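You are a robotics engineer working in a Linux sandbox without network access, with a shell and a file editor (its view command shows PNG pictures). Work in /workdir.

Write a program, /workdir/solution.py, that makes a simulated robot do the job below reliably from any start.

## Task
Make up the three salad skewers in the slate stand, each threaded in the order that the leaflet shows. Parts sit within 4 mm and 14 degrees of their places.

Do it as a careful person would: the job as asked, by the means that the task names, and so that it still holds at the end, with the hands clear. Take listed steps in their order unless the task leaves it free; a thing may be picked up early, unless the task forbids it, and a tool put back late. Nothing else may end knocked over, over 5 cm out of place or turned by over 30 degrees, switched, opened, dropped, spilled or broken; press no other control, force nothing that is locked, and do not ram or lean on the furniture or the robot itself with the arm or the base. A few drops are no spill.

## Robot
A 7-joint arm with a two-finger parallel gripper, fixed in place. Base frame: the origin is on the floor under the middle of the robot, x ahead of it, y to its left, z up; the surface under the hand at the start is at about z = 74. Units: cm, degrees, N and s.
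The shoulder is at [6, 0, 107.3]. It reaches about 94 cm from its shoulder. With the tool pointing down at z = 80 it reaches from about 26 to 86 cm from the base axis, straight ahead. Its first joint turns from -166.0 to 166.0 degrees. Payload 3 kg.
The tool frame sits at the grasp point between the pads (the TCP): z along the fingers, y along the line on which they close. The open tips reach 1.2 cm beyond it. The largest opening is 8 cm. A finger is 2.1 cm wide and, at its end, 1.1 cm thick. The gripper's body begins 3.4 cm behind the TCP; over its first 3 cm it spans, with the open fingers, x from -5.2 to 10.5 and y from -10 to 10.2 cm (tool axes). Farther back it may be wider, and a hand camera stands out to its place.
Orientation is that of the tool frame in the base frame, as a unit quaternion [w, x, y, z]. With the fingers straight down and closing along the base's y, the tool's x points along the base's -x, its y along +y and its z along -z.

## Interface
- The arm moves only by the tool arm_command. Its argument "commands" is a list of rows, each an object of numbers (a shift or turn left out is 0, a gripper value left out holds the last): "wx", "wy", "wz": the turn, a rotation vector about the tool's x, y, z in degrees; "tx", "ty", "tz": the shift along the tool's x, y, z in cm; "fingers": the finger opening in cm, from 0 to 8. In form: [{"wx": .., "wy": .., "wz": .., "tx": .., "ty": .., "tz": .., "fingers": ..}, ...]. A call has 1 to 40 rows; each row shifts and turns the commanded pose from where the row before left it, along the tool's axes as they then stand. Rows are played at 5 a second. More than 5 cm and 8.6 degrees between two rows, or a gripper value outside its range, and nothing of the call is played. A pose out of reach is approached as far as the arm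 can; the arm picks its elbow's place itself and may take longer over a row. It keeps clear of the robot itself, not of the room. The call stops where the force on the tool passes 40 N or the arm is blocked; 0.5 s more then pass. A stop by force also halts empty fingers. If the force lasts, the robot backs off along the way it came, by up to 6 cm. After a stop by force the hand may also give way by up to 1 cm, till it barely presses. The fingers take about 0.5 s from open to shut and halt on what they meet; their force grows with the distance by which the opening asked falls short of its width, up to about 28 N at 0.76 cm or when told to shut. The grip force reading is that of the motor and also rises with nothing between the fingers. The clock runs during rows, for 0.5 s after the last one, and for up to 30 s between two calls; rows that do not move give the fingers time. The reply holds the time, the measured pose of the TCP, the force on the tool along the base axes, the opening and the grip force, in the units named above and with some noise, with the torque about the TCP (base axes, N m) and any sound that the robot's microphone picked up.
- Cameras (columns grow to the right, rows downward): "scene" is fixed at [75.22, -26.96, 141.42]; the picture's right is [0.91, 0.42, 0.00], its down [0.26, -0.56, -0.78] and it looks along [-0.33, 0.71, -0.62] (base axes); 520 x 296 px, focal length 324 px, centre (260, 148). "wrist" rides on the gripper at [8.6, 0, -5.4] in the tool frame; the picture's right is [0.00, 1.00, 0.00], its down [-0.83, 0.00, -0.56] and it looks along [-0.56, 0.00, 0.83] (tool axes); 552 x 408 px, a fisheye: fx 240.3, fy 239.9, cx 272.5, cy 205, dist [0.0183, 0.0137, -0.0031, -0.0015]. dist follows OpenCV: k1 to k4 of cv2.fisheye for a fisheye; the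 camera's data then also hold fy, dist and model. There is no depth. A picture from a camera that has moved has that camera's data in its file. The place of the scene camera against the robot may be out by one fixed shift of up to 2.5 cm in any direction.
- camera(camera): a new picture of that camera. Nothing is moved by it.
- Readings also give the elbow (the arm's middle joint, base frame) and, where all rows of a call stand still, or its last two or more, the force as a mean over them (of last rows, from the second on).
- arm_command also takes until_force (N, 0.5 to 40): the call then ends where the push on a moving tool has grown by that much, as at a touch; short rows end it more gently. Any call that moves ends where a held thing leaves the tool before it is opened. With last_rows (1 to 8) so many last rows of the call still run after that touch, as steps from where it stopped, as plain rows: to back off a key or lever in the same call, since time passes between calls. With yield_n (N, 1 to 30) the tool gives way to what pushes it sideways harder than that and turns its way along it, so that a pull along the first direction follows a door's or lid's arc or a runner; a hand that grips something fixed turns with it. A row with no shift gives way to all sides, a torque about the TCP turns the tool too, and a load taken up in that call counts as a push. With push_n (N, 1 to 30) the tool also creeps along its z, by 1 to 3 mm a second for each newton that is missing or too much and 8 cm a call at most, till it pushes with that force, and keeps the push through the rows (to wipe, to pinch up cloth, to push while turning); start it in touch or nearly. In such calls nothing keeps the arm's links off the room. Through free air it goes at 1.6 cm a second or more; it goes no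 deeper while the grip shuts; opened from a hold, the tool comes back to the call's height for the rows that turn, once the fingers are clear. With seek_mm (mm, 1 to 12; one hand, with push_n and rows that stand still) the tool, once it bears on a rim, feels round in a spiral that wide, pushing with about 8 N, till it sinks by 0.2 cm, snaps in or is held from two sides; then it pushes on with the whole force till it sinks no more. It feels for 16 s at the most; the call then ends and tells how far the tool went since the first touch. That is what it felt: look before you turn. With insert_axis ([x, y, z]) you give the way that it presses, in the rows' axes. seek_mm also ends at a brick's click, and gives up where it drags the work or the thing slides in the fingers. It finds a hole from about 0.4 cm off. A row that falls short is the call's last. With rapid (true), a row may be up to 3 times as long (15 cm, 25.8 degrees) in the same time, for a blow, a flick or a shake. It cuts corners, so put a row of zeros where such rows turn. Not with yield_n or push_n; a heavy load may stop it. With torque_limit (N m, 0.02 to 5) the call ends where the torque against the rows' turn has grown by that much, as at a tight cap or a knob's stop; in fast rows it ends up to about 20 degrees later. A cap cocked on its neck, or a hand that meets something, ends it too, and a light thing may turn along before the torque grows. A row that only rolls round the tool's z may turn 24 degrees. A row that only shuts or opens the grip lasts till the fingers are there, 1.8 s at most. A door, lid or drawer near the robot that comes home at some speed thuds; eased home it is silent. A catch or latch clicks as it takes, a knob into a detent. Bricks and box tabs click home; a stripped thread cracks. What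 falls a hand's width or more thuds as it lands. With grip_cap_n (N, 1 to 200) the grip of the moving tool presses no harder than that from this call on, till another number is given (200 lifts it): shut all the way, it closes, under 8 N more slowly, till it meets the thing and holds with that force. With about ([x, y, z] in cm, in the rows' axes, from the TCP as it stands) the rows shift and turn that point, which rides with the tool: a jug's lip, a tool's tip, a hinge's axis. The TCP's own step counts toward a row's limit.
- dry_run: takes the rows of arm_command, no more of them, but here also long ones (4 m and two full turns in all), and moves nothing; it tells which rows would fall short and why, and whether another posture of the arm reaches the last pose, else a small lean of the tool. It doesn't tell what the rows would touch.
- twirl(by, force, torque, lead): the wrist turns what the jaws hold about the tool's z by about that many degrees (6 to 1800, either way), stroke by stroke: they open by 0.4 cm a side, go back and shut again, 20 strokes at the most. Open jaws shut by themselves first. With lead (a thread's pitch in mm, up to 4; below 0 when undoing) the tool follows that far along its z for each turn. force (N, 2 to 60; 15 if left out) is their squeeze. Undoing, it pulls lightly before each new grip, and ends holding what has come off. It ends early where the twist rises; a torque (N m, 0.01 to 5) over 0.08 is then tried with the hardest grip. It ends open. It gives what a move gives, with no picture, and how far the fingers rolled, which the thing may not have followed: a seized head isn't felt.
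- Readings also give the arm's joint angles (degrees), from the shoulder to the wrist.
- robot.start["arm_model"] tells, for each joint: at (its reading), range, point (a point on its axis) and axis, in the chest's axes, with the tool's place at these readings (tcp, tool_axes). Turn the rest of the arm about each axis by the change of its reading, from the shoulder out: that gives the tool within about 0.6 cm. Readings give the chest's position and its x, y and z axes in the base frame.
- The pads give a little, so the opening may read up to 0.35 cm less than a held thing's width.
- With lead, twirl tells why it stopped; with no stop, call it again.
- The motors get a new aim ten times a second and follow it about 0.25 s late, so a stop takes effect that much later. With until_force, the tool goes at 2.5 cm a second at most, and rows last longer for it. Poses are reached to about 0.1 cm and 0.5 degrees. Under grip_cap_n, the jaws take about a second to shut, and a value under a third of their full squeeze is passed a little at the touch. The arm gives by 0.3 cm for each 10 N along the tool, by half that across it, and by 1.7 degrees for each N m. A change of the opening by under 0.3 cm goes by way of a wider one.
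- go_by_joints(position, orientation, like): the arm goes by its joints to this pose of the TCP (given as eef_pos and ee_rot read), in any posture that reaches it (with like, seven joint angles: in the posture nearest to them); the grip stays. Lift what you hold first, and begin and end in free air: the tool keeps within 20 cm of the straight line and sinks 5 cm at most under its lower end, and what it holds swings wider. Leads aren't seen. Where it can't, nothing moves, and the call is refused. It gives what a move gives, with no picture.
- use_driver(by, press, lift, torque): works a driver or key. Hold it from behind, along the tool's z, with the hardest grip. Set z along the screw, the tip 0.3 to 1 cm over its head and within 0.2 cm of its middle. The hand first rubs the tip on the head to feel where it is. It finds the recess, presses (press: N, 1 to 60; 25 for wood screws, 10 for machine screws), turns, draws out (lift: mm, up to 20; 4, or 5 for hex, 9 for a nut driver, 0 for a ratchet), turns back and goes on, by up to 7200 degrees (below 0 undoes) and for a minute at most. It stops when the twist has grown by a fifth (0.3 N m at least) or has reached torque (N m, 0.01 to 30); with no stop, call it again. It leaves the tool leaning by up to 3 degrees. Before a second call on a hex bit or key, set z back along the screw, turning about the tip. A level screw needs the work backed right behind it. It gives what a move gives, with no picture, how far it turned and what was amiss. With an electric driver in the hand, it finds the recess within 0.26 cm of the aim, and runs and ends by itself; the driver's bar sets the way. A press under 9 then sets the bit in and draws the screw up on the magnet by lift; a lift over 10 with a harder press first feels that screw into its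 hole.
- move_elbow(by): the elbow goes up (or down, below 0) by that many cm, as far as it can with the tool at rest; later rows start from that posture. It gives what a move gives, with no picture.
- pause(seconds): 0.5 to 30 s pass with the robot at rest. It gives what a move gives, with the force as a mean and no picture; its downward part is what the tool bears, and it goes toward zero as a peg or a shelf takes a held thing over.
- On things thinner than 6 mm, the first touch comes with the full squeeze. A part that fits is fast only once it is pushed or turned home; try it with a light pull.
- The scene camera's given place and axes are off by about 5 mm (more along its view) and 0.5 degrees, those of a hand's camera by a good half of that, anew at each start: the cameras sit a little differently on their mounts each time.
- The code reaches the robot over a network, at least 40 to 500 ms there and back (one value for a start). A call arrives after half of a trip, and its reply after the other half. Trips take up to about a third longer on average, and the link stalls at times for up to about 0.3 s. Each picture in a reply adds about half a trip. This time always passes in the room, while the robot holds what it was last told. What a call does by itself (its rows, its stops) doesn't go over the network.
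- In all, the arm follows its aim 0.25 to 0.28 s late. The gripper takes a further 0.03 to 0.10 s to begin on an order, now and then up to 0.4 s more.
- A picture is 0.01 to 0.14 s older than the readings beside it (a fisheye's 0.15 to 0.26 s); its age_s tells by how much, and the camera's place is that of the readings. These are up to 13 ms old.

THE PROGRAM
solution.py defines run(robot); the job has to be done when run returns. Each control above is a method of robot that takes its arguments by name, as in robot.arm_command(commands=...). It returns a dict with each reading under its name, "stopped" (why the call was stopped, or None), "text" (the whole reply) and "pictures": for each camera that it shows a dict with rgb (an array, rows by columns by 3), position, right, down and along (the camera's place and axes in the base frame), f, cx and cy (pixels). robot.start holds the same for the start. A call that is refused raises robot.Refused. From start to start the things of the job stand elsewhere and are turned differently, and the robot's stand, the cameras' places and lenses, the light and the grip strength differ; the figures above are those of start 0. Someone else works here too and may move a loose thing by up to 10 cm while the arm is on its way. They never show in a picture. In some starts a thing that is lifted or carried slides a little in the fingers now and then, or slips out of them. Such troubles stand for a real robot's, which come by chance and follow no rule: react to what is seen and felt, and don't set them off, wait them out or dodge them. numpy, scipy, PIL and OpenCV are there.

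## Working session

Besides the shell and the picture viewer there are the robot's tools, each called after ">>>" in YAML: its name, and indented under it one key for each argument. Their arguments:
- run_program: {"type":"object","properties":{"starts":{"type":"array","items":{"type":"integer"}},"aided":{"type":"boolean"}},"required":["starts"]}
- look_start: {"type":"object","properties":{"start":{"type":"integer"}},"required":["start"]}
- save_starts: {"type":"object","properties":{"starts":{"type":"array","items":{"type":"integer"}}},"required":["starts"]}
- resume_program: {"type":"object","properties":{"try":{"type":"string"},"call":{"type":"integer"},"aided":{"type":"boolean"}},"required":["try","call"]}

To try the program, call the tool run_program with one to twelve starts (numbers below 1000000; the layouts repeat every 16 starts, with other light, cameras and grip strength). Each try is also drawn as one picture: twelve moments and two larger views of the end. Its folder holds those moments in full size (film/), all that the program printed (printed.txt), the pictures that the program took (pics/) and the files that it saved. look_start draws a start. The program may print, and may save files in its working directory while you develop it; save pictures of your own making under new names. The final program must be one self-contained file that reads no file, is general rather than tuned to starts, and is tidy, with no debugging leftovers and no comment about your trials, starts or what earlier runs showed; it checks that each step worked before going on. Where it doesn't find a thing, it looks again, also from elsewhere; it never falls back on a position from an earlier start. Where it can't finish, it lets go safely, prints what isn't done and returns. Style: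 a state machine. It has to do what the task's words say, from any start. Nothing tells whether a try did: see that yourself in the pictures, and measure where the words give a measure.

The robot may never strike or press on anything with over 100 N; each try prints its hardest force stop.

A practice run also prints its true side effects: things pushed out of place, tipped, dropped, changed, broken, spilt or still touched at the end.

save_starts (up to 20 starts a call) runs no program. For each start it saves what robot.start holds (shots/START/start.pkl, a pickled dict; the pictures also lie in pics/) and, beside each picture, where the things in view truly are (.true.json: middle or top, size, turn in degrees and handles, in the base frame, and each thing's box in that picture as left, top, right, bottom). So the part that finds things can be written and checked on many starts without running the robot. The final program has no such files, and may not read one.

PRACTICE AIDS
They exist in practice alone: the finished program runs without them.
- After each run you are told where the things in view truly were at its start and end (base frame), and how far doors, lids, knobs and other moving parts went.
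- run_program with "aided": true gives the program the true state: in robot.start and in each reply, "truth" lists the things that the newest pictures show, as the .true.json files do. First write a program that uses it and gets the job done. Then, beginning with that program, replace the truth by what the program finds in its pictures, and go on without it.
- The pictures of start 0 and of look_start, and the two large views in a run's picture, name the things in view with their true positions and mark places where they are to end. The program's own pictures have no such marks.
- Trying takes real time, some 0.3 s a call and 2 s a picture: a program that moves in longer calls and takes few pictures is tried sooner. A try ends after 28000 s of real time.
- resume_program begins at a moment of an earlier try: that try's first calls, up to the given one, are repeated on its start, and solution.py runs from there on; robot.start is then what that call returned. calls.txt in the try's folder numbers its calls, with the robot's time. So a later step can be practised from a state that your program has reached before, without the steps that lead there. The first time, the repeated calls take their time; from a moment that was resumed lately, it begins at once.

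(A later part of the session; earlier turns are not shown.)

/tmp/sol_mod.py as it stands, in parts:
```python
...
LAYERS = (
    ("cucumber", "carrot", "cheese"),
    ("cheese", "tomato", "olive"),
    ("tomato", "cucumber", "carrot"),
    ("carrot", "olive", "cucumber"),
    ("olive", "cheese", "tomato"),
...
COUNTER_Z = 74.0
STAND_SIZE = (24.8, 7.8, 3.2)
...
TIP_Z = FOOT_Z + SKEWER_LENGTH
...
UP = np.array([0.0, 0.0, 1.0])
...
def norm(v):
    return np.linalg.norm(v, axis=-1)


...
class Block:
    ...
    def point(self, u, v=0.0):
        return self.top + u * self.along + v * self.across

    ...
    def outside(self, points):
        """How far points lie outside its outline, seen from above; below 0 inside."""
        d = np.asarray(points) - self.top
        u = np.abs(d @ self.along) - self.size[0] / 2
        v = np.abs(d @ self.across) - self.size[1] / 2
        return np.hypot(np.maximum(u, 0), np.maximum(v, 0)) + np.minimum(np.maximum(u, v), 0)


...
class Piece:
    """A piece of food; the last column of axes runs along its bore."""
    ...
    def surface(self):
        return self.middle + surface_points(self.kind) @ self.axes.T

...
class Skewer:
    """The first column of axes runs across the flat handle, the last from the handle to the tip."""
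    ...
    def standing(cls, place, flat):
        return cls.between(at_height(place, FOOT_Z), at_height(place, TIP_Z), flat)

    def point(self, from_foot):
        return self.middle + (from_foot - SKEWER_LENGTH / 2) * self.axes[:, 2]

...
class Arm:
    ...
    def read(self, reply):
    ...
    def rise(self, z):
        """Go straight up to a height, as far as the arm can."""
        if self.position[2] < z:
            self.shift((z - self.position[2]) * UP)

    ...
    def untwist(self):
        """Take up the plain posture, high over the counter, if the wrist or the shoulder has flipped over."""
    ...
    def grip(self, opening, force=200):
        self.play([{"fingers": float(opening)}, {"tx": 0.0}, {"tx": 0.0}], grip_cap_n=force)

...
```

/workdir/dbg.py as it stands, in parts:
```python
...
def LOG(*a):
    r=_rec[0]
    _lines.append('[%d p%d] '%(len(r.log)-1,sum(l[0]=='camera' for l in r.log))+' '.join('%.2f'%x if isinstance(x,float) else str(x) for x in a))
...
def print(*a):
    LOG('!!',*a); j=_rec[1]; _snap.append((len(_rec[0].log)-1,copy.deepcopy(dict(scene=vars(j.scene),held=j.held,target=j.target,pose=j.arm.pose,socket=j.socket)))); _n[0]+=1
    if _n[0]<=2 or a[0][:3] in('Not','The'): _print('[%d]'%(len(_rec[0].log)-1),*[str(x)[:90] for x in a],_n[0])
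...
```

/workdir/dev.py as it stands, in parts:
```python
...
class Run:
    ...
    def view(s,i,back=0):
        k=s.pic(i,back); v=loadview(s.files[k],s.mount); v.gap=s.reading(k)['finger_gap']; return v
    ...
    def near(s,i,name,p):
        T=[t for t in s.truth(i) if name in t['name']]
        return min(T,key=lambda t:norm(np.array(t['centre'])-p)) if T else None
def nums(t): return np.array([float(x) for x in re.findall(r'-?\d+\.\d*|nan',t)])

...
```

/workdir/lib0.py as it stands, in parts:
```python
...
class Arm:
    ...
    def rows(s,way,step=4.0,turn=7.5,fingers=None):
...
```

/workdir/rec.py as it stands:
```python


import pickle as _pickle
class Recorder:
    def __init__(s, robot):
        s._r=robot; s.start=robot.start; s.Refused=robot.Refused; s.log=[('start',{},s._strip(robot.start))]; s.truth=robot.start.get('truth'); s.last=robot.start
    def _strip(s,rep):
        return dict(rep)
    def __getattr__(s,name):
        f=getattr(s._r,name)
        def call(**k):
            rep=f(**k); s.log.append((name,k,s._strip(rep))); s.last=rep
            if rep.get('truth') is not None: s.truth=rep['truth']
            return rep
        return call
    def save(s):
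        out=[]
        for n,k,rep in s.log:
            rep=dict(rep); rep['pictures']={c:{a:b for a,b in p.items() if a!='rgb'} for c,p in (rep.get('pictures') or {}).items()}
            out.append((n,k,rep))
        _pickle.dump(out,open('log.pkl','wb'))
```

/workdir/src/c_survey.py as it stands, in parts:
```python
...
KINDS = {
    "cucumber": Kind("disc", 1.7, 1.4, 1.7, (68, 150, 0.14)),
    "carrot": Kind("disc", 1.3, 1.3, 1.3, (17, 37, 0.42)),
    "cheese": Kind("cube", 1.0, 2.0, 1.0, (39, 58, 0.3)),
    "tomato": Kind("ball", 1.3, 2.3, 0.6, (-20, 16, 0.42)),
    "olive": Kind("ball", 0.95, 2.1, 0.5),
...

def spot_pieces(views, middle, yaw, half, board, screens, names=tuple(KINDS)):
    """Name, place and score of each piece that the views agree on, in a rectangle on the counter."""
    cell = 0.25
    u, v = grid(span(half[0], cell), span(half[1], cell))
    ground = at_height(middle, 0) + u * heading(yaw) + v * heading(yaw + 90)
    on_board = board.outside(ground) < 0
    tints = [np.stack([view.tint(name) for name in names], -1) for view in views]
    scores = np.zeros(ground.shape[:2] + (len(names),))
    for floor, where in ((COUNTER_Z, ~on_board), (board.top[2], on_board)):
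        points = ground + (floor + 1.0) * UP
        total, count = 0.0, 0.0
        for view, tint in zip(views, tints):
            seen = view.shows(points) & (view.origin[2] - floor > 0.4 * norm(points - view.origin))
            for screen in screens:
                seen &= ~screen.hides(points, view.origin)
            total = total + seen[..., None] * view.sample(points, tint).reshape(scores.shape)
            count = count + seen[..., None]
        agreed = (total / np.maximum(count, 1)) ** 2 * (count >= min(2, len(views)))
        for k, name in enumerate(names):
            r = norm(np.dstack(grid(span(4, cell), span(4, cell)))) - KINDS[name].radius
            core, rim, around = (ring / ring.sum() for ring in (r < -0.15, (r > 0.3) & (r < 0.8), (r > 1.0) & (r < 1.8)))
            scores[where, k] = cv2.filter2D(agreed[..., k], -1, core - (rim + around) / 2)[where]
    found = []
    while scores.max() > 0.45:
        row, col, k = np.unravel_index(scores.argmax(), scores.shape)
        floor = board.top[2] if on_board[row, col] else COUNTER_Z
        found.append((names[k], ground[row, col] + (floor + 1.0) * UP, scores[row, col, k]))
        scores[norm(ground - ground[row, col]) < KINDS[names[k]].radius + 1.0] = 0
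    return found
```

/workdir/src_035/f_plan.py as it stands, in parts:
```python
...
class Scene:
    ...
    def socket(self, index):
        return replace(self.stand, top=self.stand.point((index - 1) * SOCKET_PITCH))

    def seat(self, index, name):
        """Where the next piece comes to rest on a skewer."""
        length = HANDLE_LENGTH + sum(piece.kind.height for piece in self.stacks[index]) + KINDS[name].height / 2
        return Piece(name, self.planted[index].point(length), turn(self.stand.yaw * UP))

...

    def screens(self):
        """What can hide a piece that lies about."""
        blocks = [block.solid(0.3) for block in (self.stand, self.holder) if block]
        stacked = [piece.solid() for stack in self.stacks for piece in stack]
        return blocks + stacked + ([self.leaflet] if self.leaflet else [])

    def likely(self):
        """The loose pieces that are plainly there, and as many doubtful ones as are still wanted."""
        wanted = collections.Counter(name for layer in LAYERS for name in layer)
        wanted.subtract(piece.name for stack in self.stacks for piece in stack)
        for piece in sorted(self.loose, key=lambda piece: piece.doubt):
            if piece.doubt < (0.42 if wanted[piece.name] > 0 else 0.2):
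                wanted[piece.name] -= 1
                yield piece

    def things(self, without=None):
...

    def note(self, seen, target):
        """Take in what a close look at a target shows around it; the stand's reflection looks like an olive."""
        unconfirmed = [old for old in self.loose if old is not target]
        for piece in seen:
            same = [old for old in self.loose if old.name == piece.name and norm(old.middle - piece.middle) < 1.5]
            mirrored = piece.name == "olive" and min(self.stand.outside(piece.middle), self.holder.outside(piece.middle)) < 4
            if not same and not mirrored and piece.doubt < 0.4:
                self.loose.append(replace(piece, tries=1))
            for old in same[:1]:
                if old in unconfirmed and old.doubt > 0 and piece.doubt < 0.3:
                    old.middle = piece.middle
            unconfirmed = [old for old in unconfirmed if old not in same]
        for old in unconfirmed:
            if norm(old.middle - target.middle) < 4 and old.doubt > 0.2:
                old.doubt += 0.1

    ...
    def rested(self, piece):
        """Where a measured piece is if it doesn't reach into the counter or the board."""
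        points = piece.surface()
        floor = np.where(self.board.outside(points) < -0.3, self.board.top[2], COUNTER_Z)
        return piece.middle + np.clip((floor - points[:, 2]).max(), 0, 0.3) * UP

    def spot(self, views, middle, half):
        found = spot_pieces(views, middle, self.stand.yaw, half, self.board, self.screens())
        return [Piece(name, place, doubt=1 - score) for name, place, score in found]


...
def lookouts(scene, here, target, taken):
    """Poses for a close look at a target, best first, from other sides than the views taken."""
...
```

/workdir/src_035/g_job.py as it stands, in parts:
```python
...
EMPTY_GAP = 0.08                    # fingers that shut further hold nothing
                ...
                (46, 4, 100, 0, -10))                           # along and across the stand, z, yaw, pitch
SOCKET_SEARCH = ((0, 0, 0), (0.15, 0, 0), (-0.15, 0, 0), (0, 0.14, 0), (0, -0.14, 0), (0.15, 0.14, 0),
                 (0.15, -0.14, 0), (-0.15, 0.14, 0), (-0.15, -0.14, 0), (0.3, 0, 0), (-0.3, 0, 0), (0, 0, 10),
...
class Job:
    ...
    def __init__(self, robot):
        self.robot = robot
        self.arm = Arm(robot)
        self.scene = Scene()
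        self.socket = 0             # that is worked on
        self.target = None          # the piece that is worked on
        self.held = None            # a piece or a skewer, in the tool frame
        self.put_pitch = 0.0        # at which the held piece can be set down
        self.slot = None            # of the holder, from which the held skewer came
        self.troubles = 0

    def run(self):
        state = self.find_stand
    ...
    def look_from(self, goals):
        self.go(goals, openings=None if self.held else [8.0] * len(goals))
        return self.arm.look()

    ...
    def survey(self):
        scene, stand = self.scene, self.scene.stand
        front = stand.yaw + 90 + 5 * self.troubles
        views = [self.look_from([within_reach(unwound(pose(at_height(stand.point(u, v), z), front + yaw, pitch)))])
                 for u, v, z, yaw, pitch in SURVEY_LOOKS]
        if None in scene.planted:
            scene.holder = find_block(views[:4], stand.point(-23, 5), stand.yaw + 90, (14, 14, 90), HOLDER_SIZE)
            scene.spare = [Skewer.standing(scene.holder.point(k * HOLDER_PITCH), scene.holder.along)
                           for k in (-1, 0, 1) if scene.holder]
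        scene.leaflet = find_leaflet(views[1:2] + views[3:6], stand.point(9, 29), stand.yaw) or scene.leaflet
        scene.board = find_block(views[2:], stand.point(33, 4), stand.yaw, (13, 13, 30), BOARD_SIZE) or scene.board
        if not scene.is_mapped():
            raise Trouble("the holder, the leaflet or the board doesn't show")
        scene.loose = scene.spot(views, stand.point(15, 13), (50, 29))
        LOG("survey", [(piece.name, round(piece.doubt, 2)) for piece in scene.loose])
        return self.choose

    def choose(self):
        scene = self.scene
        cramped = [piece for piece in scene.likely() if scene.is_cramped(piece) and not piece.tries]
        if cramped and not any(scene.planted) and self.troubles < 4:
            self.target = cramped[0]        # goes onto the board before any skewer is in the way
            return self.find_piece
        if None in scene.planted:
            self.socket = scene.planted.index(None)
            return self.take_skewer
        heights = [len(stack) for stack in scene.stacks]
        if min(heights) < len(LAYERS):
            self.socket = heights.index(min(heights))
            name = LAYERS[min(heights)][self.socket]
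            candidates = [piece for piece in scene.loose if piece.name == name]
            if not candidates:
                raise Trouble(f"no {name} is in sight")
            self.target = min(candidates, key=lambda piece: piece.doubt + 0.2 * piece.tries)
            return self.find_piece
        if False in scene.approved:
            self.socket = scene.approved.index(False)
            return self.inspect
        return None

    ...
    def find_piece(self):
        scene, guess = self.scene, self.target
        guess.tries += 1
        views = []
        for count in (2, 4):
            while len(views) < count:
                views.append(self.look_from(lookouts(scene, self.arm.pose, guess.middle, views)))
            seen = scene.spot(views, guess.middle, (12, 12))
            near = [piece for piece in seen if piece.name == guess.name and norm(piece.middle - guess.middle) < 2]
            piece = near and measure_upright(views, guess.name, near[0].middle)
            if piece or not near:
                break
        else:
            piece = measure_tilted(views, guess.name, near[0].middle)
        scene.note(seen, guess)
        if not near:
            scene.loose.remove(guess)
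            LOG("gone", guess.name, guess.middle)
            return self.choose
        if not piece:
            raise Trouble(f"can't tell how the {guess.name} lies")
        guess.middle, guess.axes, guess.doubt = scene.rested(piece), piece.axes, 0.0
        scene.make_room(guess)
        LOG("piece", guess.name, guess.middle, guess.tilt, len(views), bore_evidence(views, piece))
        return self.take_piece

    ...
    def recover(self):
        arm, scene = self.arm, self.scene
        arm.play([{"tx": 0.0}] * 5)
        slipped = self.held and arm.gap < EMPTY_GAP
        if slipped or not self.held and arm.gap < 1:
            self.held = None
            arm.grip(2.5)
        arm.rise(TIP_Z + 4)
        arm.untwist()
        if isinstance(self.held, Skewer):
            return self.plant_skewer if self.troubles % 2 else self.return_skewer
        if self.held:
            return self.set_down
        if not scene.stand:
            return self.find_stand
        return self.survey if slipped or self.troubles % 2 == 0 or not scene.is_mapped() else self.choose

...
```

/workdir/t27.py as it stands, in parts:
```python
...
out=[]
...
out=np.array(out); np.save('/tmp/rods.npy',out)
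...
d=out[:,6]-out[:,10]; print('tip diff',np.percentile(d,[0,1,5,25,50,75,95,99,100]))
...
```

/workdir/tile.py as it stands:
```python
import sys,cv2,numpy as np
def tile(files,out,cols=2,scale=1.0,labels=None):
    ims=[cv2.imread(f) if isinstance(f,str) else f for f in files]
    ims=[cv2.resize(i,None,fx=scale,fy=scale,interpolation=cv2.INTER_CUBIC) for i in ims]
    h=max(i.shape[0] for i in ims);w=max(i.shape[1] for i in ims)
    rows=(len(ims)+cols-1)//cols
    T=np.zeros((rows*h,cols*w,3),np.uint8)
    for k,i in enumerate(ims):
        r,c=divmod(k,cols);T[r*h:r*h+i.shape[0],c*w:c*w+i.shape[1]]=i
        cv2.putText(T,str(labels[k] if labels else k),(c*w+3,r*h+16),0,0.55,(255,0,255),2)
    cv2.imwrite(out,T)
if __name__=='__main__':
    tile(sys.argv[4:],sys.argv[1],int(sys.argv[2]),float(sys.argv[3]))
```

```bash
cd /workdir && python - <<'E'
from dev import *
for dd in sorted(glob.glob('runs/024_*')):
    R=Run(dd); s=R.stand
    f=lambda q:np.array([(q-s.top)@s.along,(q-s.top)@s.across,q[2]]).round(1).tolist()
    for c,l in R.lines:
        if l.startswith('INJECT'):
            name=l.split()[1]; p=nums(l)
            e=min([c2 for c2,l2 in R.lines if c2>c and l2.startswith('survey')]+[len(R.L)-1])
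            seen=[]
            for j in range(c+2,e+1):
                for t in R.L[j][2].get('truth') or []:
                    q=np.array(t['centre'])
                    if name in t['name'] and not any(norm(q-a)<1 for a,_ in seen): seen.append((q,t['tilt']))
            print(dd[9:],name,f(p),'->',[(f(q),t) for q,t in seen])
print(R.L[c+5][2].get('truth',[None])[:1] if R.L[c+5][2].get('truth') else [t for n,k,r in R.L for t in r.get('truth') or [] if 'skewer' in t['name']][:1])
E
```

```text
start48 carrot [30.7, -7.9, 79.8] -> [([7.9, -0.1, 83.7], 0), ([-0.1, -0.0, 79.6], 0), ([29.1, -8.8, 76.4], 90)]
start48 olive [20.9, 4.1, 79.6] -> [([20.8, 4.0, 76.2], 0), ([28.1, -12.4, 75.0], 0), ([8.0, -0.0, 82.0], 0)]
start49 cheese [-8.1, 1.0, 93.6] -> [([7.9, 0.1, 80.0], 0), ([38.9, 21.8, 75.0], 0), ([-7.9, 8.0, 75.0], 90)]
start49 tomato [37.2, 3.8, 85.1] -> [([37.1, 4.0, 76.3], 0), ([18.4, 8.3, 76.3], 0), ([18.7, -4.7, 76.3], 0)]
start50 cheese [15.4, 10.2, 77.7] -> [([-8.0, 0.1, 81.4], 0), ([8.1, 0.0, 80.0], 0), ([15.8, 10.4, 75.0], 0)]
start50 cheese [15.4, 10.2, 94.6] -> [([-8.0, 0.1, 81.4], 0), ([8.1, 0.0, 80.0], 0), ([15.6, 10.9, 75.0], 0)]
start53 carrot [14.5, 16.5, 94.2] -> [([46.0, 5.3, 75.8], 0), ([35.5, -1.5, 75.8], 0), ([15.4, 17.3, 74.6], 0)]
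start53 carrot [-1.0, 1.4, 94.4] -> [([-3.3, 3.6, 78.0], 180), ([35.5, -1.5, 75.8], 0), ([15.4, 17.3, 74.6], 0)]
start54 carrot [35.2, -1.8, 94.4] -> [([35.5, -1.7, 75.8], 0), ([0.0, -0.1, 79.6], 0), ([8.0, -0.0, 83.7], 0)]
start54 olive [-0.1, 0.2, 92.9] -> [([8.0, 0.1, 82.0], 0), ([5.8, 21.9, 75.0], 75), ([33.1, 3.2, 76.2], 0)]
start56 carrot [7.9, 0.3, 93.0] -> [([10.8, 16.7, 75.2], 90), ([41.0, -0.5, 75.8], 0), ([-0.1, -0.0, 79.6], 0), ([41.0, -0.4, 78.8], 0), ([6.7, 0.9, 93.6], 0), ([7.9, 1.8, 93.5], 0), ([5.9, 1.4, 78.0], 180)]
start56 carrot [7.8, -0.2, 92.8] -> [([10.8, 16.7, 75.2], 90), ([5.9, 1.4, 78.0], 180), ([-0.1, -0.0, 79.6], 0)]
start57 carrot [8.0, 0.1, 92.7] -> [([3.6, 11.3, 74.6], 0), ([-0.3, -0.0, 79.6], 0), ([6.6, -8.8, 74.6], 0)]
start57 cucumber [6.6, 1.4, 94.4] -> [([5.1, 2.2, 78.1], 180), ([-8.1, -0.0, 79.7], 0)]
start60 carrot [3.4, 18.5, 78.1] -> [([3.5, 18.5, 74.6], 0), ([46.4, 4.1, 75.8], 0), ([19.3, 4.3, 75.8], 0)]
start60 tomato [40.9, -1.0, 79.0] -> [([0.1, 0.1, 81.4], 0), ([40.8, -1.0, 76.3], 0)]
start61 cheese [-8.0, 1.9, 94.3] -> [([7.8, -0.1, 80.0], 0), ([-14.6, 11.1, 75.0], 90), ([38.7, 25.1, 75.0], 0)]
start61 cucumber [27.8, 4.7, 78.9] -> [([15.7, -8.0, 74.7], 0), ([-8.1, -0.1, 79.7], 0), ([27.8, 4.7, 75.9], 0)]
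start62 cucumber [-0.5, 1.6, 94.4] -> [([-11.6, 21.9, 74.7], 0), ([-8.1, 0.0, 79.7], 0)]
start62 cucumber [32.7, 7.0, 79.7] -> [([32.7, 7.0, 75.9], 0), ([-7.7, -0.9, 79.7], 2)]Traceback (most recent call last):
  File "<stdin>", line 15, in <module>
IndexError: list index out of range
```

```bash
cd /workdir && diff -r src src_035 | head -40; cat t31.py; ls runs/*/pi* -d | sed 's/.*runs.//' | tr '\n' ' ' | cut -c1-900; for r in 024_start60 024_start61; do grep -n '!! take' runs/$r/dbg.txt | head -3; grep 'piece' runs/$r/dbg.txt | grep -v '!!' | tail -1; done
```

```text
diff -r src/a_base.py src_035/a_base.py
191,192c191
<         h, s, v = hsv(self.rgb)
<         self.hsv = h - self.clipped[..., 0] * ramp(s, 0.55, 0.7) * np.clip(h - 32, 0, 15), s, v     # orange clips to yellow
---
>         self.hsv = hsv(self.rgb)
diff -r src/c_survey.py src_035/c_survey.py
70,75c70
<         tint = ramp(np.minimum(h - low, high - h), -1.5, 1.5) * ramp(s, 0.7 * pale, 1.3 * pale) * ramp(s * v, 4, 15)
<         enclosed = np.zeros(tint.shape, np.uint8)               # an overexposed top has the colour of its rim
<         for pixels in blobs(tint > 0.5, 10):
<             if np.ptp(pixels, axis=0).max() < 90:
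<                 cv2.fillConvexPoly(enclosed, cv2.convexHull(pixels), 1)
<         return np.maximum(tint, enclosed * view.clipped[..., 1])
---
>         return ramp(np.minimum(h - low, high - h), -1.5, 1.5) * ramp(s, 0.7 * pale, 1.3 * pale) * ramp(s * v, 4, 15)
from dev import *
for r,i in [a.split(':') for a in sys.argv[1:]]:
    R=Run(r); i=int(i); d=snap(R,i); sc=d['scene']; p=d['target']
    print('==',r,i,[l for k,l in R.lines if k==i][-1],'| pose',d['pose'],'held',d['held'] and (d['held'].name,d['held'].middle))
    for j in range(i-3,i+1):
        if R.L[j][0]=='dry_run': print('  dry',j,R.L[j][2].get('text','')[:260].replace('\n',' '))
    if not d['held']:
        p=min(sc.loose,key=lambda q:norm(q.middle-p.middle)); print('  target',p.name,p.middle,round(p.tilt),'r',norm(p.middle[:2]-[6,0]).round(1),'leaf',sc.leaflet.distance(p.middle).round(1),'board',sc.board.outside(p.middle).round(1),'stand',sc.stand.outside(p.middle).round(1),
          [(q.name,q.middle,round(q.doubt,2)) for q in sc.loose if q is not p and norm(q.middle-p.middle)<5])
        G=grasps(sc,d['pose'],p); print('  grasps',[(g.pose,g.put_pitch) for g in G[:3]])
002_start1/pix 033_start101/pix 033_start104/pix 033_start111/pix 033_start114/pix 033_start225/pix 033_start235/pix 033_start239/pix 033_start270/pix 033_start273/pix 033_start294/pix 033_start295/pix 033_start316/pix 034_start100/pix 034_start104/pix 034_start111/pix 034_start114/pix 034_start115/pix 034_start225/pix 034_start235/pix 034_start239/pix 034_start270/pix 034_start273/pix 034_start294/pix 034_start316/pix 035_start235/pix 035_start400/pix 035_start401/pix 035_start402/pix 035_start403/pix 035_start404/pix 035_start405/pix 035_start406/pix 035_start407/pix 035_start408/pix 035_start409/pix 035_start410/pix 038_start405/pix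 
18:[205 p40] !! take_piece: a move was stopped: injected slip
26:[269 p57] !! take_piece: no free way for the arm
54:[430 p84] !! take_piece: a move was stopped: injected slip
[902 p202] piece cheese [27.2  41.05 75.05] 0.00 2 2.00
32:[313 p68] !! take_piece: no free way for the arm
35:[358 p81] !! take_piece: no free way for the arm
62:[512 p113] !! take_piece: a move was stopped: injected slip
[1026 p247] piece cheese [22.51 71.17 75.03] 89.51 4 -0.09
```

```bash
cd /workdir && for r in 024_start60 024_start61; do grep 'no free way' runs/$r/dbg.txt | awk '{print $1}' | tr -d '[' | tr '\n' ' '; echo; done; python t31.py 024_start60:269 024_start61:313 $(for r in 024_start60 024_start61; do echo $r:$(grep 'no free way' runs/$r/dbg.txt | tail -1 | awk '{print $1}' | tr -d '['); done) 2>&1 | cut -c1-330; cat t61.py
```

```text
269 681 689 727 735 770 778 813 821 856 864 902 
313 358 736 750 794 808 852 866 909 923 968 982 1027 
== 024_start60 269 !! take_piece: no free way for the arm | pose [ 31.16  37.38  91.17 134.97   0.  ] held None
  dry 267 every row is in reach
  target cheese [27.22 41.08 75.  ] 0 r 46.2 leaf 32.0 board 12.7 stand 2.7 []
  grasps [(array([27.  , 40.38, 76.54, 72.56,  5.  ]), np.float64(nan)), (array([27.01, 40.68, 75.56, 62.56,  5.  ]), np.float64(5.0)), (array([ 27.01,  40.68,  75.56, 242.56,  -5.  ]), np.float64(-5.0))]
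== 024_start61 313 !! take_piece: no free way for the arm | pose [22.95 69.09 81.76 90.12 19.79] held None
  dry 311 every row is in reach
  target cheese [22.48 71.16 75.03] 88 r 73.0 leaf 10.8 board 32.7 stand 7.6 [('olive', array([21.  , 69.24, 75.  ]), np.float64(0.32)), ('olive', array([23.83, 73.84, 75.  ]), np.float64(0.54))]
  grasps [(array([ 22.82,  70.94,  75.73, 146.38,   0.  ]), np.float64(0.0)), (array([ 22.87,  70.91,  75.69, 146.38,   5.  ]), np.float64(5.0)), (array([ 23.15,  70.8 ,  75.91, 151.38,  10.  ]), np.float64(10.0))]
== 024_start60 902 !! take_piece: no free way for the arm | pose [21.23 41.14 91.01 -0.    0.34] held None
  dry 900 every row is in reach
  target cheese [27.2  41.05 75.05] 0 r 46.2 leaf 32.0 board 12.9 stand 2.7 []
  grasps [(array([27.05, 40.87, 75.43, 48.74,  5.  ]), np.float64(5.0)), (array([26.81, 40.6 , 75.35, 48.74,  0.  ]), np.float64(0.0)), (array([ 26.95,  40.7 ,  75.41, 233.74,  -5.  ]), np.float64(-5.0))]
== 024_start61 1027 !! take_piece: no free way for the arm | pose [23.58 72.22 81.85 45.12 -9.91] held None
  dry 1024 every row is in reach
  target cheese [22.51 71.17 75.03] 90 r 73.1 leaf 10.8 board 32.7 stand 7.6 [('olive', array([21. , 69.6, 75. ]), np.float64(0.45))]
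  grasps [(array([ 22.84,  70.95,  75.73, 146.38,   0.  ]), np.float64(0.0)), (array([ 22.96,  70.87,  75.78, 146.38,  -5.  ]), np.float64(-5.0)), (array([ 23.51,  70.73,  75.95, 156.38,  25.  ]), np.float64(25.0))]
# all real piece places (from logs) x random kind / yaw / pose noise
from dev import *
from t52 import full
import multiprocessing as mp,time
def places(s):
    sc=pickle.load(open(f'lay/true{s}.pkl','rb'))
    for d in sorted(glob.glob('runs/019_*')+glob.glob('runs/025_*')):
        if int(d.split('start')[1])%16!=s: continue
        puts=[]
        for l in open(d+'/dbg.txt'):
            w=l.split('] ',1)[1] if l.startswith('[') else ''
            if w.startswith('put'): puts.append(nums(w)[:3])
            if w.startswith('piece'):
                x=nums(w); c=x[:3]
                if len(sc.loose)<15 and not any(norm(p.middle-c)<1.5 for p in sc.loose) and not any(norm((q-c)[:2])<3 for q in puts):
                    sc.loose.append(Piece(w.split()[1],c,turn([x[3],0,0])))
    return sc
def one(s):
    sc=places(s); pickle.dump(sc,open(f'lay/all{s}.pkl','wb')); rng=np.random.default_rng(s); out=[]; T=0
    L0=sc.leaflet
    for p in list(sc.loose):
        r=norm(p.middle[:2]-[6,0])
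        if not(r>76 or L0.distance(p.middle)<9 or sc.stand.outside(p.middle)<7 or sc.holder.outside(p.middle)<8 or p.tilt>8): continue
        f=copy.copy(sc); f.planted=[None]*3; f.stacks=[[],[],[]]; f.spare=[Skewer.standing(sc.holder.point(k*HOLDER_PITCH),sc.holder.along) for k in(-1,0,1)]
        if not sc.is_cramped(p): full(f)
        f.leaflet=replace(L0,middle=L0.middle-0.3*L0.axes[:,1]); res=''
        floor=p.surface()[:,2].min()
        for q in [p]+[Piece(n,at_height(p.middle,floor+KINDS[n].height/2),turn(rng.uniform(0,90)*UP)) for n in('cheese','cheese','olive','cucumber') if r>80 or L0.distance(p.middle)<7]:
            f.loose=[x for x in sc.loose if x is not p]+[q]; t=time.time(); G=grasps(f,pose([40,40,95],45,0),q); T=max(T,time.time()-t)
            room=G and body_clearance(G[0].pose[None],f.solids(q))[0]
            res+=' NONE' if not G else ' ok' if room>.3 and G[0].square and np.isnan(G[0].put_pitch) else ' [p%.0f put%.0f %.2f%s]'%(G[0].pose[4],G[0].put_pitch,room,'' if G[0].square else ' askew')
        if res.replace(' ok','') and (p.tilt<8 or 'NONE' in res or 'askew' in res): out.append('%s r%.0f leaf %.1f t%d:%s'%(p.name[:3],r,L0.distance(p.middle),p.tilt,res))
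    return '%d n=%d %.1fs '%(s,len(sc.loose),T)+'\n      '.join(out)
if __name__=='__main__':
    with mp.Pool(2) as P:
        for r in P.imap(one,range(16)): print(r,flush=True)
```

```bash
cd /workdir && python - <<'E'
def sub(p,a,b):
    s=open(p).read(); assert s.count(a)==1,(p,a,s.count(a)); open(p,'w').write(s.replace(a,b))
sub('src/c_survey.py','''def spot_pieces(views, middle, yaw, half, board, screens, names=tuple(KINDS)):
    """Name, place and score of each piece that the views agree on, in a rectangle on the counter."""
    cell = 0.25
''','''def floor_height(points, platforms):
    """The height of the counter, or of the block that stands there."""
    return np.max([np.where(block.outside(points) < 0, block.top[2], COUNTER_Z) for block in platforms], 0)


def spot_pieces(views, middle, yaw, half, platforms, screens):
    """Name, place and score of each piece that the views agree on, in a rectangle on the counter."""
    cell, names = 0.25, tuple(KINDS)
''')
sub('src/c_survey.py','''    on_board = board.outside(ground) < 0
''','''    floors = floor_height(ground, platforms)
''')
sub('src/c_survey.py','''    for floor, where in ((COUNTER_Z, ~on_board), (board.top[2], on_board)):
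        points = ground + (floor + 1.0) * UP
''','''    for floor in np.unique(floors):
        points, where = ground + (floor + 1.0) * UP, floors == floor
''')
sub('src/c_survey.py','''        floor = board.top[2] if on_board[row, col] else COUNTER_Z
        found.append((names[k], ground[row, col] + (floor + 1.0) * UP, scores[row, col, k]))
''','''        found.append((names[k], ground[row, col] + (floors[row, col] + 1.0) * UP, scores[row, col, k]))
''')
sub('src/f_plan.py','''        found = spot_pieces(views, middle, self.stand.yaw, half, self.board, self.screens())
        return [Piece(name, place, doubt=1 - score) for name, place, score in found]
''','''        found = spot_pieces(views, middle, self.stand.yaw, half, self.platforms(), self.screens())
        return [Piece(name, place, doubt=1 - score) for name, place, score in found]
''')
sub('src/f_plan.py','''    def screens(self):
''','''    def platforms(self):
        return self.board, self.stand, self.holder

    def screens(self):
''')
E
cat > t65.py <<'E'
# what is spotted on top of stand / holder in ordinary runs (false positives)
from dev import *
import multiprocessing as mp
cv2.setNumThreads(1)
def scene_at(R,c):
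    sc=Scene(); sc.stand,sc.board,sc.holder=R.stand,R.board,R.holder
    n=sum(l.startswith('check') and k<=c for k,l in R.lines); m=sum(l.startswith('skewer') and k<=c for k,l in R.lines)
    for i in range(min(m,3)): sc.planted[i]=Skewer.standing(sc.socket(i).top,sc.stand.along)
    for j in range(n): sc.stacks[j%3].append(sc.seat(j%3,LAYERS[j//3][j%3]))
    return sc
def one(d):
    R=Run(d); out=[]; s=R.stand
    for c,l in R.lines:
        if l.startswith('survey'): V=[R.view(c,b) for b in range(9)]; a=(s.point(15,13),(50,29))
        elif l.startswith('piece') and min(s.outside(nums(l)[:3]),R.holder.outside(nums(l)[:3]))<10: V=[R.view(c,b) for b in range(2)]; a=(nums(l)[:3],(12,12))
        else: continue
        for p in scene_at(R,c).spot(V,*a):
            if p.middle[2]>77: out.append('%s %s %.0f,%.1f %.2f'%(l[0],p.name[:3],(p.middle-s.top)@s.along,(p.middle-s.top)@s.across,p.doubt))
    return d[5:]+' '+'; '.join(out)
if __name__=='__main__':
    with mp.Pool(2) as P:
        for r in P.imap(one,sorted(glob.glob('runs/'+sys.argv[1]))): print(r[:400],flush=True)
E
time python t65.py '03[45]_*'
```

```text
034_start100 s che -7,-0.3 0.35; s che 0,-0.0 0.38; s che 8,-0.0 0.42; p che 8,0.8 0.50
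034_start104 s che -8,-0.2 0.41; s che 0,0.0 0.45; p oli 2,2.3 0.53; p oli 12,1.2 0.41
034_start111 s che -8,-0.3 0.35; s che 0,0.0 0.37; s che 8,-0.0 0.43; s oli -11,2.5 0.48; s oli -11,-2.7 0.55; p oli 4,-2.8 0.36; p che 8,-1.1 0.32; p oli -2,-1.6 0.40; p che 1,-1.4 0.44; p oli 7,-3.9 0.52; p oli 3,0.1 0.52
034_start114 s che -8,-0.2 0.37; s che 0,-0.0 0.45; s che 8,0.0 0.54
034_start115 s che -8,-0.2 0.28; s che 0,-0.0 0.31; s che 8,-0.0 0.35; p che 8,-2.0 0.18; p che 9,-0.0 0.29
034_start225 s che -8,-0.3 0.32; s che 0,0.0 0.40; s che 8,-0.2 0.50; s oli -10,2.5 0.55
034_start235 s che -8,-0.3 0.30; s che 0,-0.3 0.33; s che 8,-0.3 0.34; p che 8,0.3 0.28; s che 8,-0.3 0.35; s che -7,-0.2 0.42; s che 1,-0.2 0.44; s che 8,-0.3 0.34; s che 1,-0.2 0.42; s che -7,-0.2 0.43; s che 8,-0.3 0.35; s che -7,-0.2 0.41; s che 1,-0.2 0.46
034_start239 s che -8,-0.2 0.33; s che 0,-0.0 0.36; s che 8,-0.2 0.44; s oli -11,2.5 0.52; p oli 11,-2.6 0.39; p oli 8,-2.6 0.51; p oli 8,-2.6 0.40; p che 1,-0.6 0.48
034_start270 s che -8,0.0 0.30; s che 0,0.0 0.31; s che 8,-0.2 0.47; s oli -10,2.8 0.53; p oli 11,2.2 0.39
034_start273 s che -7,-0.3 0.35; s che 0,-0.2 0.36; s che 8,-0.3 0.43; s oli -10,2.5 0.55; p oli 9,2.6 0.36
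034_start294 s che -8,0.0 0.37; s che 0,-0.2 0.40; s che 8,-0.2 0.43; p che 9,-1.8 0.51; p che 9,-0.8 0.31; p oli 8,2.9 0.48
034_start316 s che -8,-0.3 0.41; s che 0,-0.3 0.44; s che 8,-0.3 0.51; s oli -11,2.5 0.53; p oli 10,-2.7 0.51; p oli 9,1.7 0.34; p oli 12,1.7 0.40
035_start235 s che -8,-0.3 0.27; s che 0,-0.3 0.32; s che 8,-0.3 0.33; p che 8,0.0 0.32
035_start400 s che -8,-0.0 0.40; s che 0,0.0 0.45; s che 8,-0.0 0.46; p oli 12,1.0 0.43; p oli 10,1.8 0.54
035_start401 s che -7,-0.2 0.22; s che 0,-0.2 0.26; s che 8,-0.2 0.32
035_start402 s che -8,-0.0 0.38; s che 0,-0.0 0.38; s che 8,-0.3 0.48; s oli -10,2.7 0.53; p oli -10,3.2 0.46; p oli -6,2.5 0.50; p oli -5,-1.8 0.43
035_start403 s che -8,-0.3 0.49; s che 0,-0.0 0.50; s che 8,-0.0 0.55; p oli 8,-0.5 0.29; p che 9,-2.5 0.54
035_start404 s che -8,-0.2 0.37; s che 1,-0.0 0.42; s che 8,0.0 0.46
035_start405 s che -8,-0.0 0.50; s che 0,0.0 0.52; s che -7,-0.0 0.47; s che 0,0.0 0.52; s che -7,-0.0 0.46; s che 1,0.0 0.49; s che 9,-0.2 0.54; s che 0,0.0 0.37; s che -8,-0.0 0.40; s che 9,-0.2 0.46; s che 1,0.0 0.33; s che -8,-0.0 0.33; s che 8,-0.0 0.48; s che -8,-0.0 0.32; s che 0,0.0 0.42; s che 9,-0.0 0.47
035_start406 s che -8,0.0 0.44; s che 0,-0.0 0.46; p che 8,-2.0 0.44; p oli 8,3.0 0.52; p oli 12,2.5 0.53; p oli 4,3.3 0.54; p che 9,-0.4 0.33
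035_start407 s che -8,-0.3 0.32; s che 0,-0.0 0.39; s che 8,-0.0 0.44; p che 8,1.6 0.54; p che 8,-1.4 0.43
035_start408 s che -8,-0.0 0.28; s che 0,-0.3 0.30; s che 8,-0.3 0.35; p che 8,0.5 0.52; p oli 12,-0.5 0.46
035_start409 s che -7,-0.0 0.38; s che 1,-0.2 0.39; s che 8,-0.2 0.49; s che 9,0.0 0.24; s che 7,-0.0 0.43; s che 2,-0.2 0.44; s che -6,-0.8 0.45; s oli -11,-0.5 0.47; s oli 1,2.5 0.52
035_start410 s che -8,-0.0 0.36; s che 0,-0.0 0.40; s che 8,-0.0 0.44; p che 1,0.4 0.46; p che 8,0.2 0.51
real	1m41.390s
user	3m2.451s
sys	0m5.367s
```

```bash
cd /workdir && cat > ed.py <<'E'
def sub(p,a,b):
    p='/workdir/src/'+p; s=open(p).read(); assert s.count(a)==1,(p,a,s.count(a)); open(p,'w').write(s.replace(a,b))
E
python - <<'E'
from ed import sub
sub('f_plan.py','''    def likely(self):
        """The loose pieces that are plainly there, and as many doubtful ones as are still wanted."""
        wanted = collections.Counter(name for layer in LAYERS for name in layer)
        wanted.subtract(piece.name for stack in self.stacks for piece in stack)
        for piece in sorted(self.loose, key=lambda piece: piece.doubt):
            if piece.doubt < (0.42 if wanted[piece.name] > 0 else 0.2):
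                wanted[piece.name] -= 1
                yield piece
''','''    def wanted(self):
        """How many pieces of each kind are still to be threaded."""
        return collections.Counter(layer[index] for index, stack in enumerate(self.stacks) for layer in LAYERS[len(stack):])

    def likely(self):
        """The loose pieces that are plainly there, and as many doubtful ones as are still wanted."""
        wanted = self.wanted()
        for piece in sorted(self.loose, key=lambda piece: piece.doubt):
            if piece.doubt < (0.42 if wanted[piece.name] > 0 else 0.2):
                wanted[piece.name] -= 1
                yield piece

    def lacking(self):
        return self.wanted() - collections.Counter(piece.name for piece in self.likely())
''')
sub('f_plan.py','''    def note(self, seen, target):
        """Take in what a close look at a target shows around it; the stand's reflection looks like an olive."""
        unconfirmed = [old for old in self.loose if old is not target]
        for piece in seen:
            same = [old for old in self.loose if old.name == piece.name and norm(old.middle - piece.middle) < 1.5]
            mirrored = piece.name == "olive" and min(self.stand.outside(piece.middle), self.holder.outside(piece.middle)) < 4
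            if not same and not mirrored and piece.doubt < 0.4:
                self.loose.append(replace(piece, tries=1))
''','''    def note(self, seen, target):
        """Take in what a close look at a target shows around it; the stand's reflection looks like an olive."""
        unconfirmed = [old for old in self.loose if old is not target]
        for piece in seen:
            same = [old for old in self.loose if old.name == piece.name and norm(old.middle - piece.middle) < 1.5]
            mirrored = piece.name == "olive" and min(self.stand.outside(piece.middle), self.holder.outside(piece.middle)) < 4
            if not same and not mirrored and not is_perched(piece) and piece.doubt < 0.4:
                self.loose.append(replace(piece, tries=1))
''')
sub('f_plan.py','''        """Where a measured piece is if it doesn't reach into the counter or the board."""
        points = piece.surface()
        floor = np.where(self.board.outside(points) < -0.3, self.board.top[2], COUNTER_Z)
        return piece.middle + np.clip((floor - points[:, 2]).max(), 0, 0.3) * UP

    def spot(self, views, middle, half):
        found = spot_pieces(views, middle, self.stand.yaw, half, self.platforms(), self.screens())
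        return [Piece(name, place, doubt=1 - score) for name, place, score in found]
''','''        """Where a measured piece is if it doesn't reach into what it lies on."""
        points = piece.surface()
        return piece.middle + np.clip((floor_height(points, self.platforms(), 0.3) - points[:, 2]).max(), 0, 0.3) * UP

    def spot(self, views, middle, half, perched=False):
        """The pieces that the views show on the counter and the board; if perched, also on the stand and the holder."""
        platforms = self.platforms() if perched else [self.board]
        found = spot_pieces(views, middle, self.stand.yaw, half, platforms, self.screens())
        return [Piece(name, place, doubt=1 - score) for name, place, score in found]


def is_perched(piece):
    """Whether a piece lies on the stand or the holder."""
    return piece.middle[2] > COUNTER_Z + STAND_SIZE[2]
''')
sub('c_survey.py','''def floor_height(points, platforms):
    """The height of the counter, or of the block that stands there."""
    return np.max([np.where(block.outside(points) < 0, block.top[2], COUNTER_Z) for block in platforms], 0)
''','''def floor_height(points, platforms, inset=0.0):
    """The height of the counter, or of the block that stands there."""
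    return np.max([np.where(block.outside(points) < -inset, block.top[2], COUNTER_Z) for block in platforms], 0)
''')
sub('g_job.py','''        scene.loose = scene.spot(views, stand.point(15, 13), (50, 29))
        LOG("survey", [(piece.name, round(piece.doubt, 2)) for piece in scene.loose])
        return self.choose

    def choose(self):
        scene = self.scene
''','''        scene.loose, self.searched = scene.spot(views, stand.point(*WORK_MIDDLE), WORK_HALF), False
        LOG("survey", [(piece.name[:3], round(float(piece.doubt), 2)) for piece in scene.loose])
        return self.choose

    def close_survey(self):
        """Views from low over all of the counter that the arm can reach."""
        scene, views = self.scene, []
        for row, v in enumerate(SEARCH_ROWS):
            for u in SEARCH_COLUMNS[::(-1) ** row]:
                place = scene.stand.point(u + self.troubles, v)
                place[2] = floor_height(place, scene.platforms()) + 1.0
                with contextlib.suppress(Trouble):
                    views.append(self.look_from(lookouts(scene, self.arm.pose, place, views[-1:])))
        return views

    def search(self):
        scene, lacking = self.scene, self.scene.lacking()
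        seen = scene.spot(self.close_survey(), scene.stand.point(*WORK_MIDDLE), WORK_HALF, perched=True)
        LOG("search", dict(lacking), [(piece.name[:3], piece.middle, round(float(piece.doubt), 2)) for piece in seen])
        seen = [piece for piece in seen if piece.name in lacking or not is_perched(piece)]
        scene.loose = seen + [old for old in scene.likely() if all(norm(old.middle - new.middle) > 1.5 for new in seen)]
        self.searched = True
        return self.choose

    def choose(self):
        scene = self.scene
        if scene.lacking() and not self.searched:
            return self.search
''')
sub('g_job.py','''            self.target = min(candidates, key=lambda piece: piece.doubt + 0.2 * piece.tries)
''','''            self.target = min(candidates, key=lambda piece: piece.doubt + 0.2 * piece.tries - 0.4 * is_perched(piece))
''')
sub('g_job.py','''            seen = scene.spot(views, guess.middle, (12, 12))
''','''            seen = scene.spot(views, guess.middle, (12, 12), is_perched(guess))
''')
sub('g_job.py','''        if not near:
            scene.loose.remove(guess)
            LOG("gone", guess.name, guess.middle)
            return self.choose
        if not piece:
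''','''        if not near or not piece and near[0].doubt > 0.25:
            scene.loose.remove(guess)
            LOG("gone", guess.name, guess.middle, near and near[0].doubt)
            return self.choose
        if not piece:
''')
sub('g_job.py','''        self.troubles = 0

    def run(self):''','''        self.searched = False       # closely, since the last survey
        self.troubles = 0

    def run(self):''')
sub('g_job.py','''SOCKET_SEARCH = (''','''WORK_MIDDLE, WORK_HALF = (15, 13), (50, 29)                     # along and across the stand
SEARCH_COLUMNS, SEARCH_ROWS = range(-28, 57, 12), range(-11, 26, 12)
SOCKET_SEARCH = (''')
sub('g_job.py','''        slipped = self.held and arm.gap < EMPTY_GAP
        if slipped or not self.held and arm.gap < 1:
            self.held = None
            arm.grip(2.5)
        arm.rise(TIP_Z + 4)
        arm.untwist()
''','''        slipped = self.held if arm.gap < EMPTY_GAP else None
        if slipped or not self.held and arm.gap < 1:
            self.held = None
            arm.grip(2.5)
        arm.rise(TIP_Z + 4)
        arm.untwist()
        if isinstance(slipped, Piece) and all(scene.planted) and norm((arm.position - scene.planted[self.socket].tip)[:2]) < 2:
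            self.target = slipped           # it may have fallen onto its skewer
            return self.check_piece
''')
E
cat > inject.py <<'E'

# drops one or two held pieces, mostly over the stand; ends the job soon after the recovery
_plain=Recorder.__getattr__; _rng=np.random.default_rng(); _count=[0]; _at=[int(_rng.integers(1,14))]; _done=[]
def _injecting(s,name):
    call=_plain(s,name)
    if name!='arm_command': return call
    def wrapped(**k):
        job=_rec[1]; rows=k['commands']
        if isinstance(job.held,Piece) and list(k)==['commands'] and len(rows)>3 and job.arm.gap>1 and all(job.scene.planted) and job.scene.stand.outside(job.arm.position)<0:
            _count[0]+=1
            if _count[0] in _at:
                j=int(_rng.integers(1,len(rows)-1)); rows=[dict(r) for r in rows[:j+1]]; rows[-1]['fingers']=job.arm.gap+0.8
                call(commands=rows+[{'tx':0.}]*3); rep=dict(call(commands=[{'fingers':0.}]+[{'tx':0.}]*5))
                LOG('INJECT',job.held.name,np.array(rep['eef_pos'])); rep['stopped']='injected slip'; _done.append(job.held.name); return rep
        return call(**k)
    return wrapped
Recorder.__getattr__=_injecting
E
sed -n '/def find_piece/,/def take_piece/p' src/g_job.py
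```

```text
    def find_piece(self):
        scene, guess = self.scene, self.target
        guess.tries += 1
        views = []
        for count in (2, 4):
            while len(views) < count:
                views.append(self.look_from(lookouts(scene, self.arm.pose, guess.middle, views)))
            seen = scene.spot(views, guess.middle, (12, 12), is_perched(guess))
            near = [piece for piece in seen if piece.name == guess.name and norm(piece.middle - guess.middle) < 2]
            piece = near and measure_upright(views, guess.name, near[0].middle)
            if piece or not near:
                break
        else:
            piece = measure_tilted(views, guess.name, near[0].middle)
        scene.note(seen, guess)
        if not near or not piece and near[0].doubt > 0.25:
            scene.loose.remove(guess)
            LOG("gone", guess.name, guess.middle, near and near[0].doubt)
            return self.choose
        if not piece:
            raise Trouble(f"can't tell how the {guess.name} lies")
        guess.middle, guess.axes, guess.doubt = scene.rested(piece), piece.axes, 0.0
        scene.make_room(guess)
        LOG("piece", guess.name, guess.middle, guess.tilt, len(views), bore_evidence(views, piece))
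        return self.take_piece

    def take_piece(self):
```

```bash
cd /workdir && ls && wc -l src/*.py && cat mk.sh mkfinal.sh keep.sh && cat inject.py && sh mk.sh dbg.py && python -c "import solution" && echo compiled
```

```text
cache.pkl
cache.py
cal0.py
collect.py
dbg.py
dev.py
e1.py
e2.py
e3.py
e4.py
e5.py
e6.py
e7.py
e8.py
e9.py
ed.py
geo.py
inject.py
keep.sh
lay
leaf_all.py
lib0.py
mk.sh
mkfinal.sh
pics
rec.py
rect.py
runs
shots
solution.py
src
src_015
src_033
src_035
start0
t1.py
t10.py
t11.py
t12.py
t13.py
t14.py
t15.py
t16.py
t17.py
t18.py
t19.py
t2.py
t20.py
t21.py
t22.py
t23.py
t24.py
t25.py
t26.py
t27.py
t28.py
t29.py
t3.py
t30.py
t31.py
t32.py
t33.py
t34.py
t35.py
t36.py
t37.py
t38.py
t39.py
t4.py
t40.py
t41.py
t42.py
t43.py
t44.py
t45.py
t46.py
t47.py
t48.py
t49.py
t5.py
t50.py
t51.py
t52.py
t53.py
t54.py
t55.py
t56.py
t57.py
t58.py
t59.py
t6.py
t60.py
t61.py
t62.py
t63.py
t64.py
t65.py
t7.py
t8.py
t9.py
tile.py
v
  288 src/a_base.py
  106 src/b_stand.py
  119 src/c_survey.py
  328 src/d_fine.py
  247 src/e_arm.py
  246 src/f_plan.py
  471 src/g_job.py
 1805 total
cat src/*.py rec.py "$@" > solution.py
cat src/*.py | grep -v '^ *LOG(' > solution.py
for d in runs/*/pics; do [ -d $d ] && mv $d ${d%pics}pix; done; true

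# drops one or two held pieces, mostly over the stand; ends the job soon after the recovery
_plain=Recorder.__getattr__; _rng=np.random.default_rng(); _count=[0]; _at=[int(_rng.integers(1,14))]; _done=[]
def _injecting(s,name):
    call=_plain(s,name)
    if name!='arm_command': return call
    def wrapped(**k):
        job=_rec[1]; rows=k['commands']
        if isinstance(job.held,Piece) and list(k)==['commands'] and len(rows)>3 and job.arm.gap>1 and all(job.scene.planted) and job.scene.stand.outside(job.arm.position)<0:
            _count[0]+=1
            if _count[0] in _at:
                j=int(_rng.integers(1,len(rows)-1)); rows=[dict(r) for r in rows[:j+1]]; rows[-1]['fingers']=job.arm.gap+0.8
                call(commands=rows+[{'tx':0.}]*3); rep=dict(call(commands=[{'fingers':0.}]+[{'tx':0.}]*5))
                LOG('INJECT',job.held.name,np.array(rep['eef_pos'])); rep['stopped']='injected slip'; _done.append(job.held.name); return rep
        return call(**k)
    return wrapped
Recorder.__getattr__=_injecting
compiled
```

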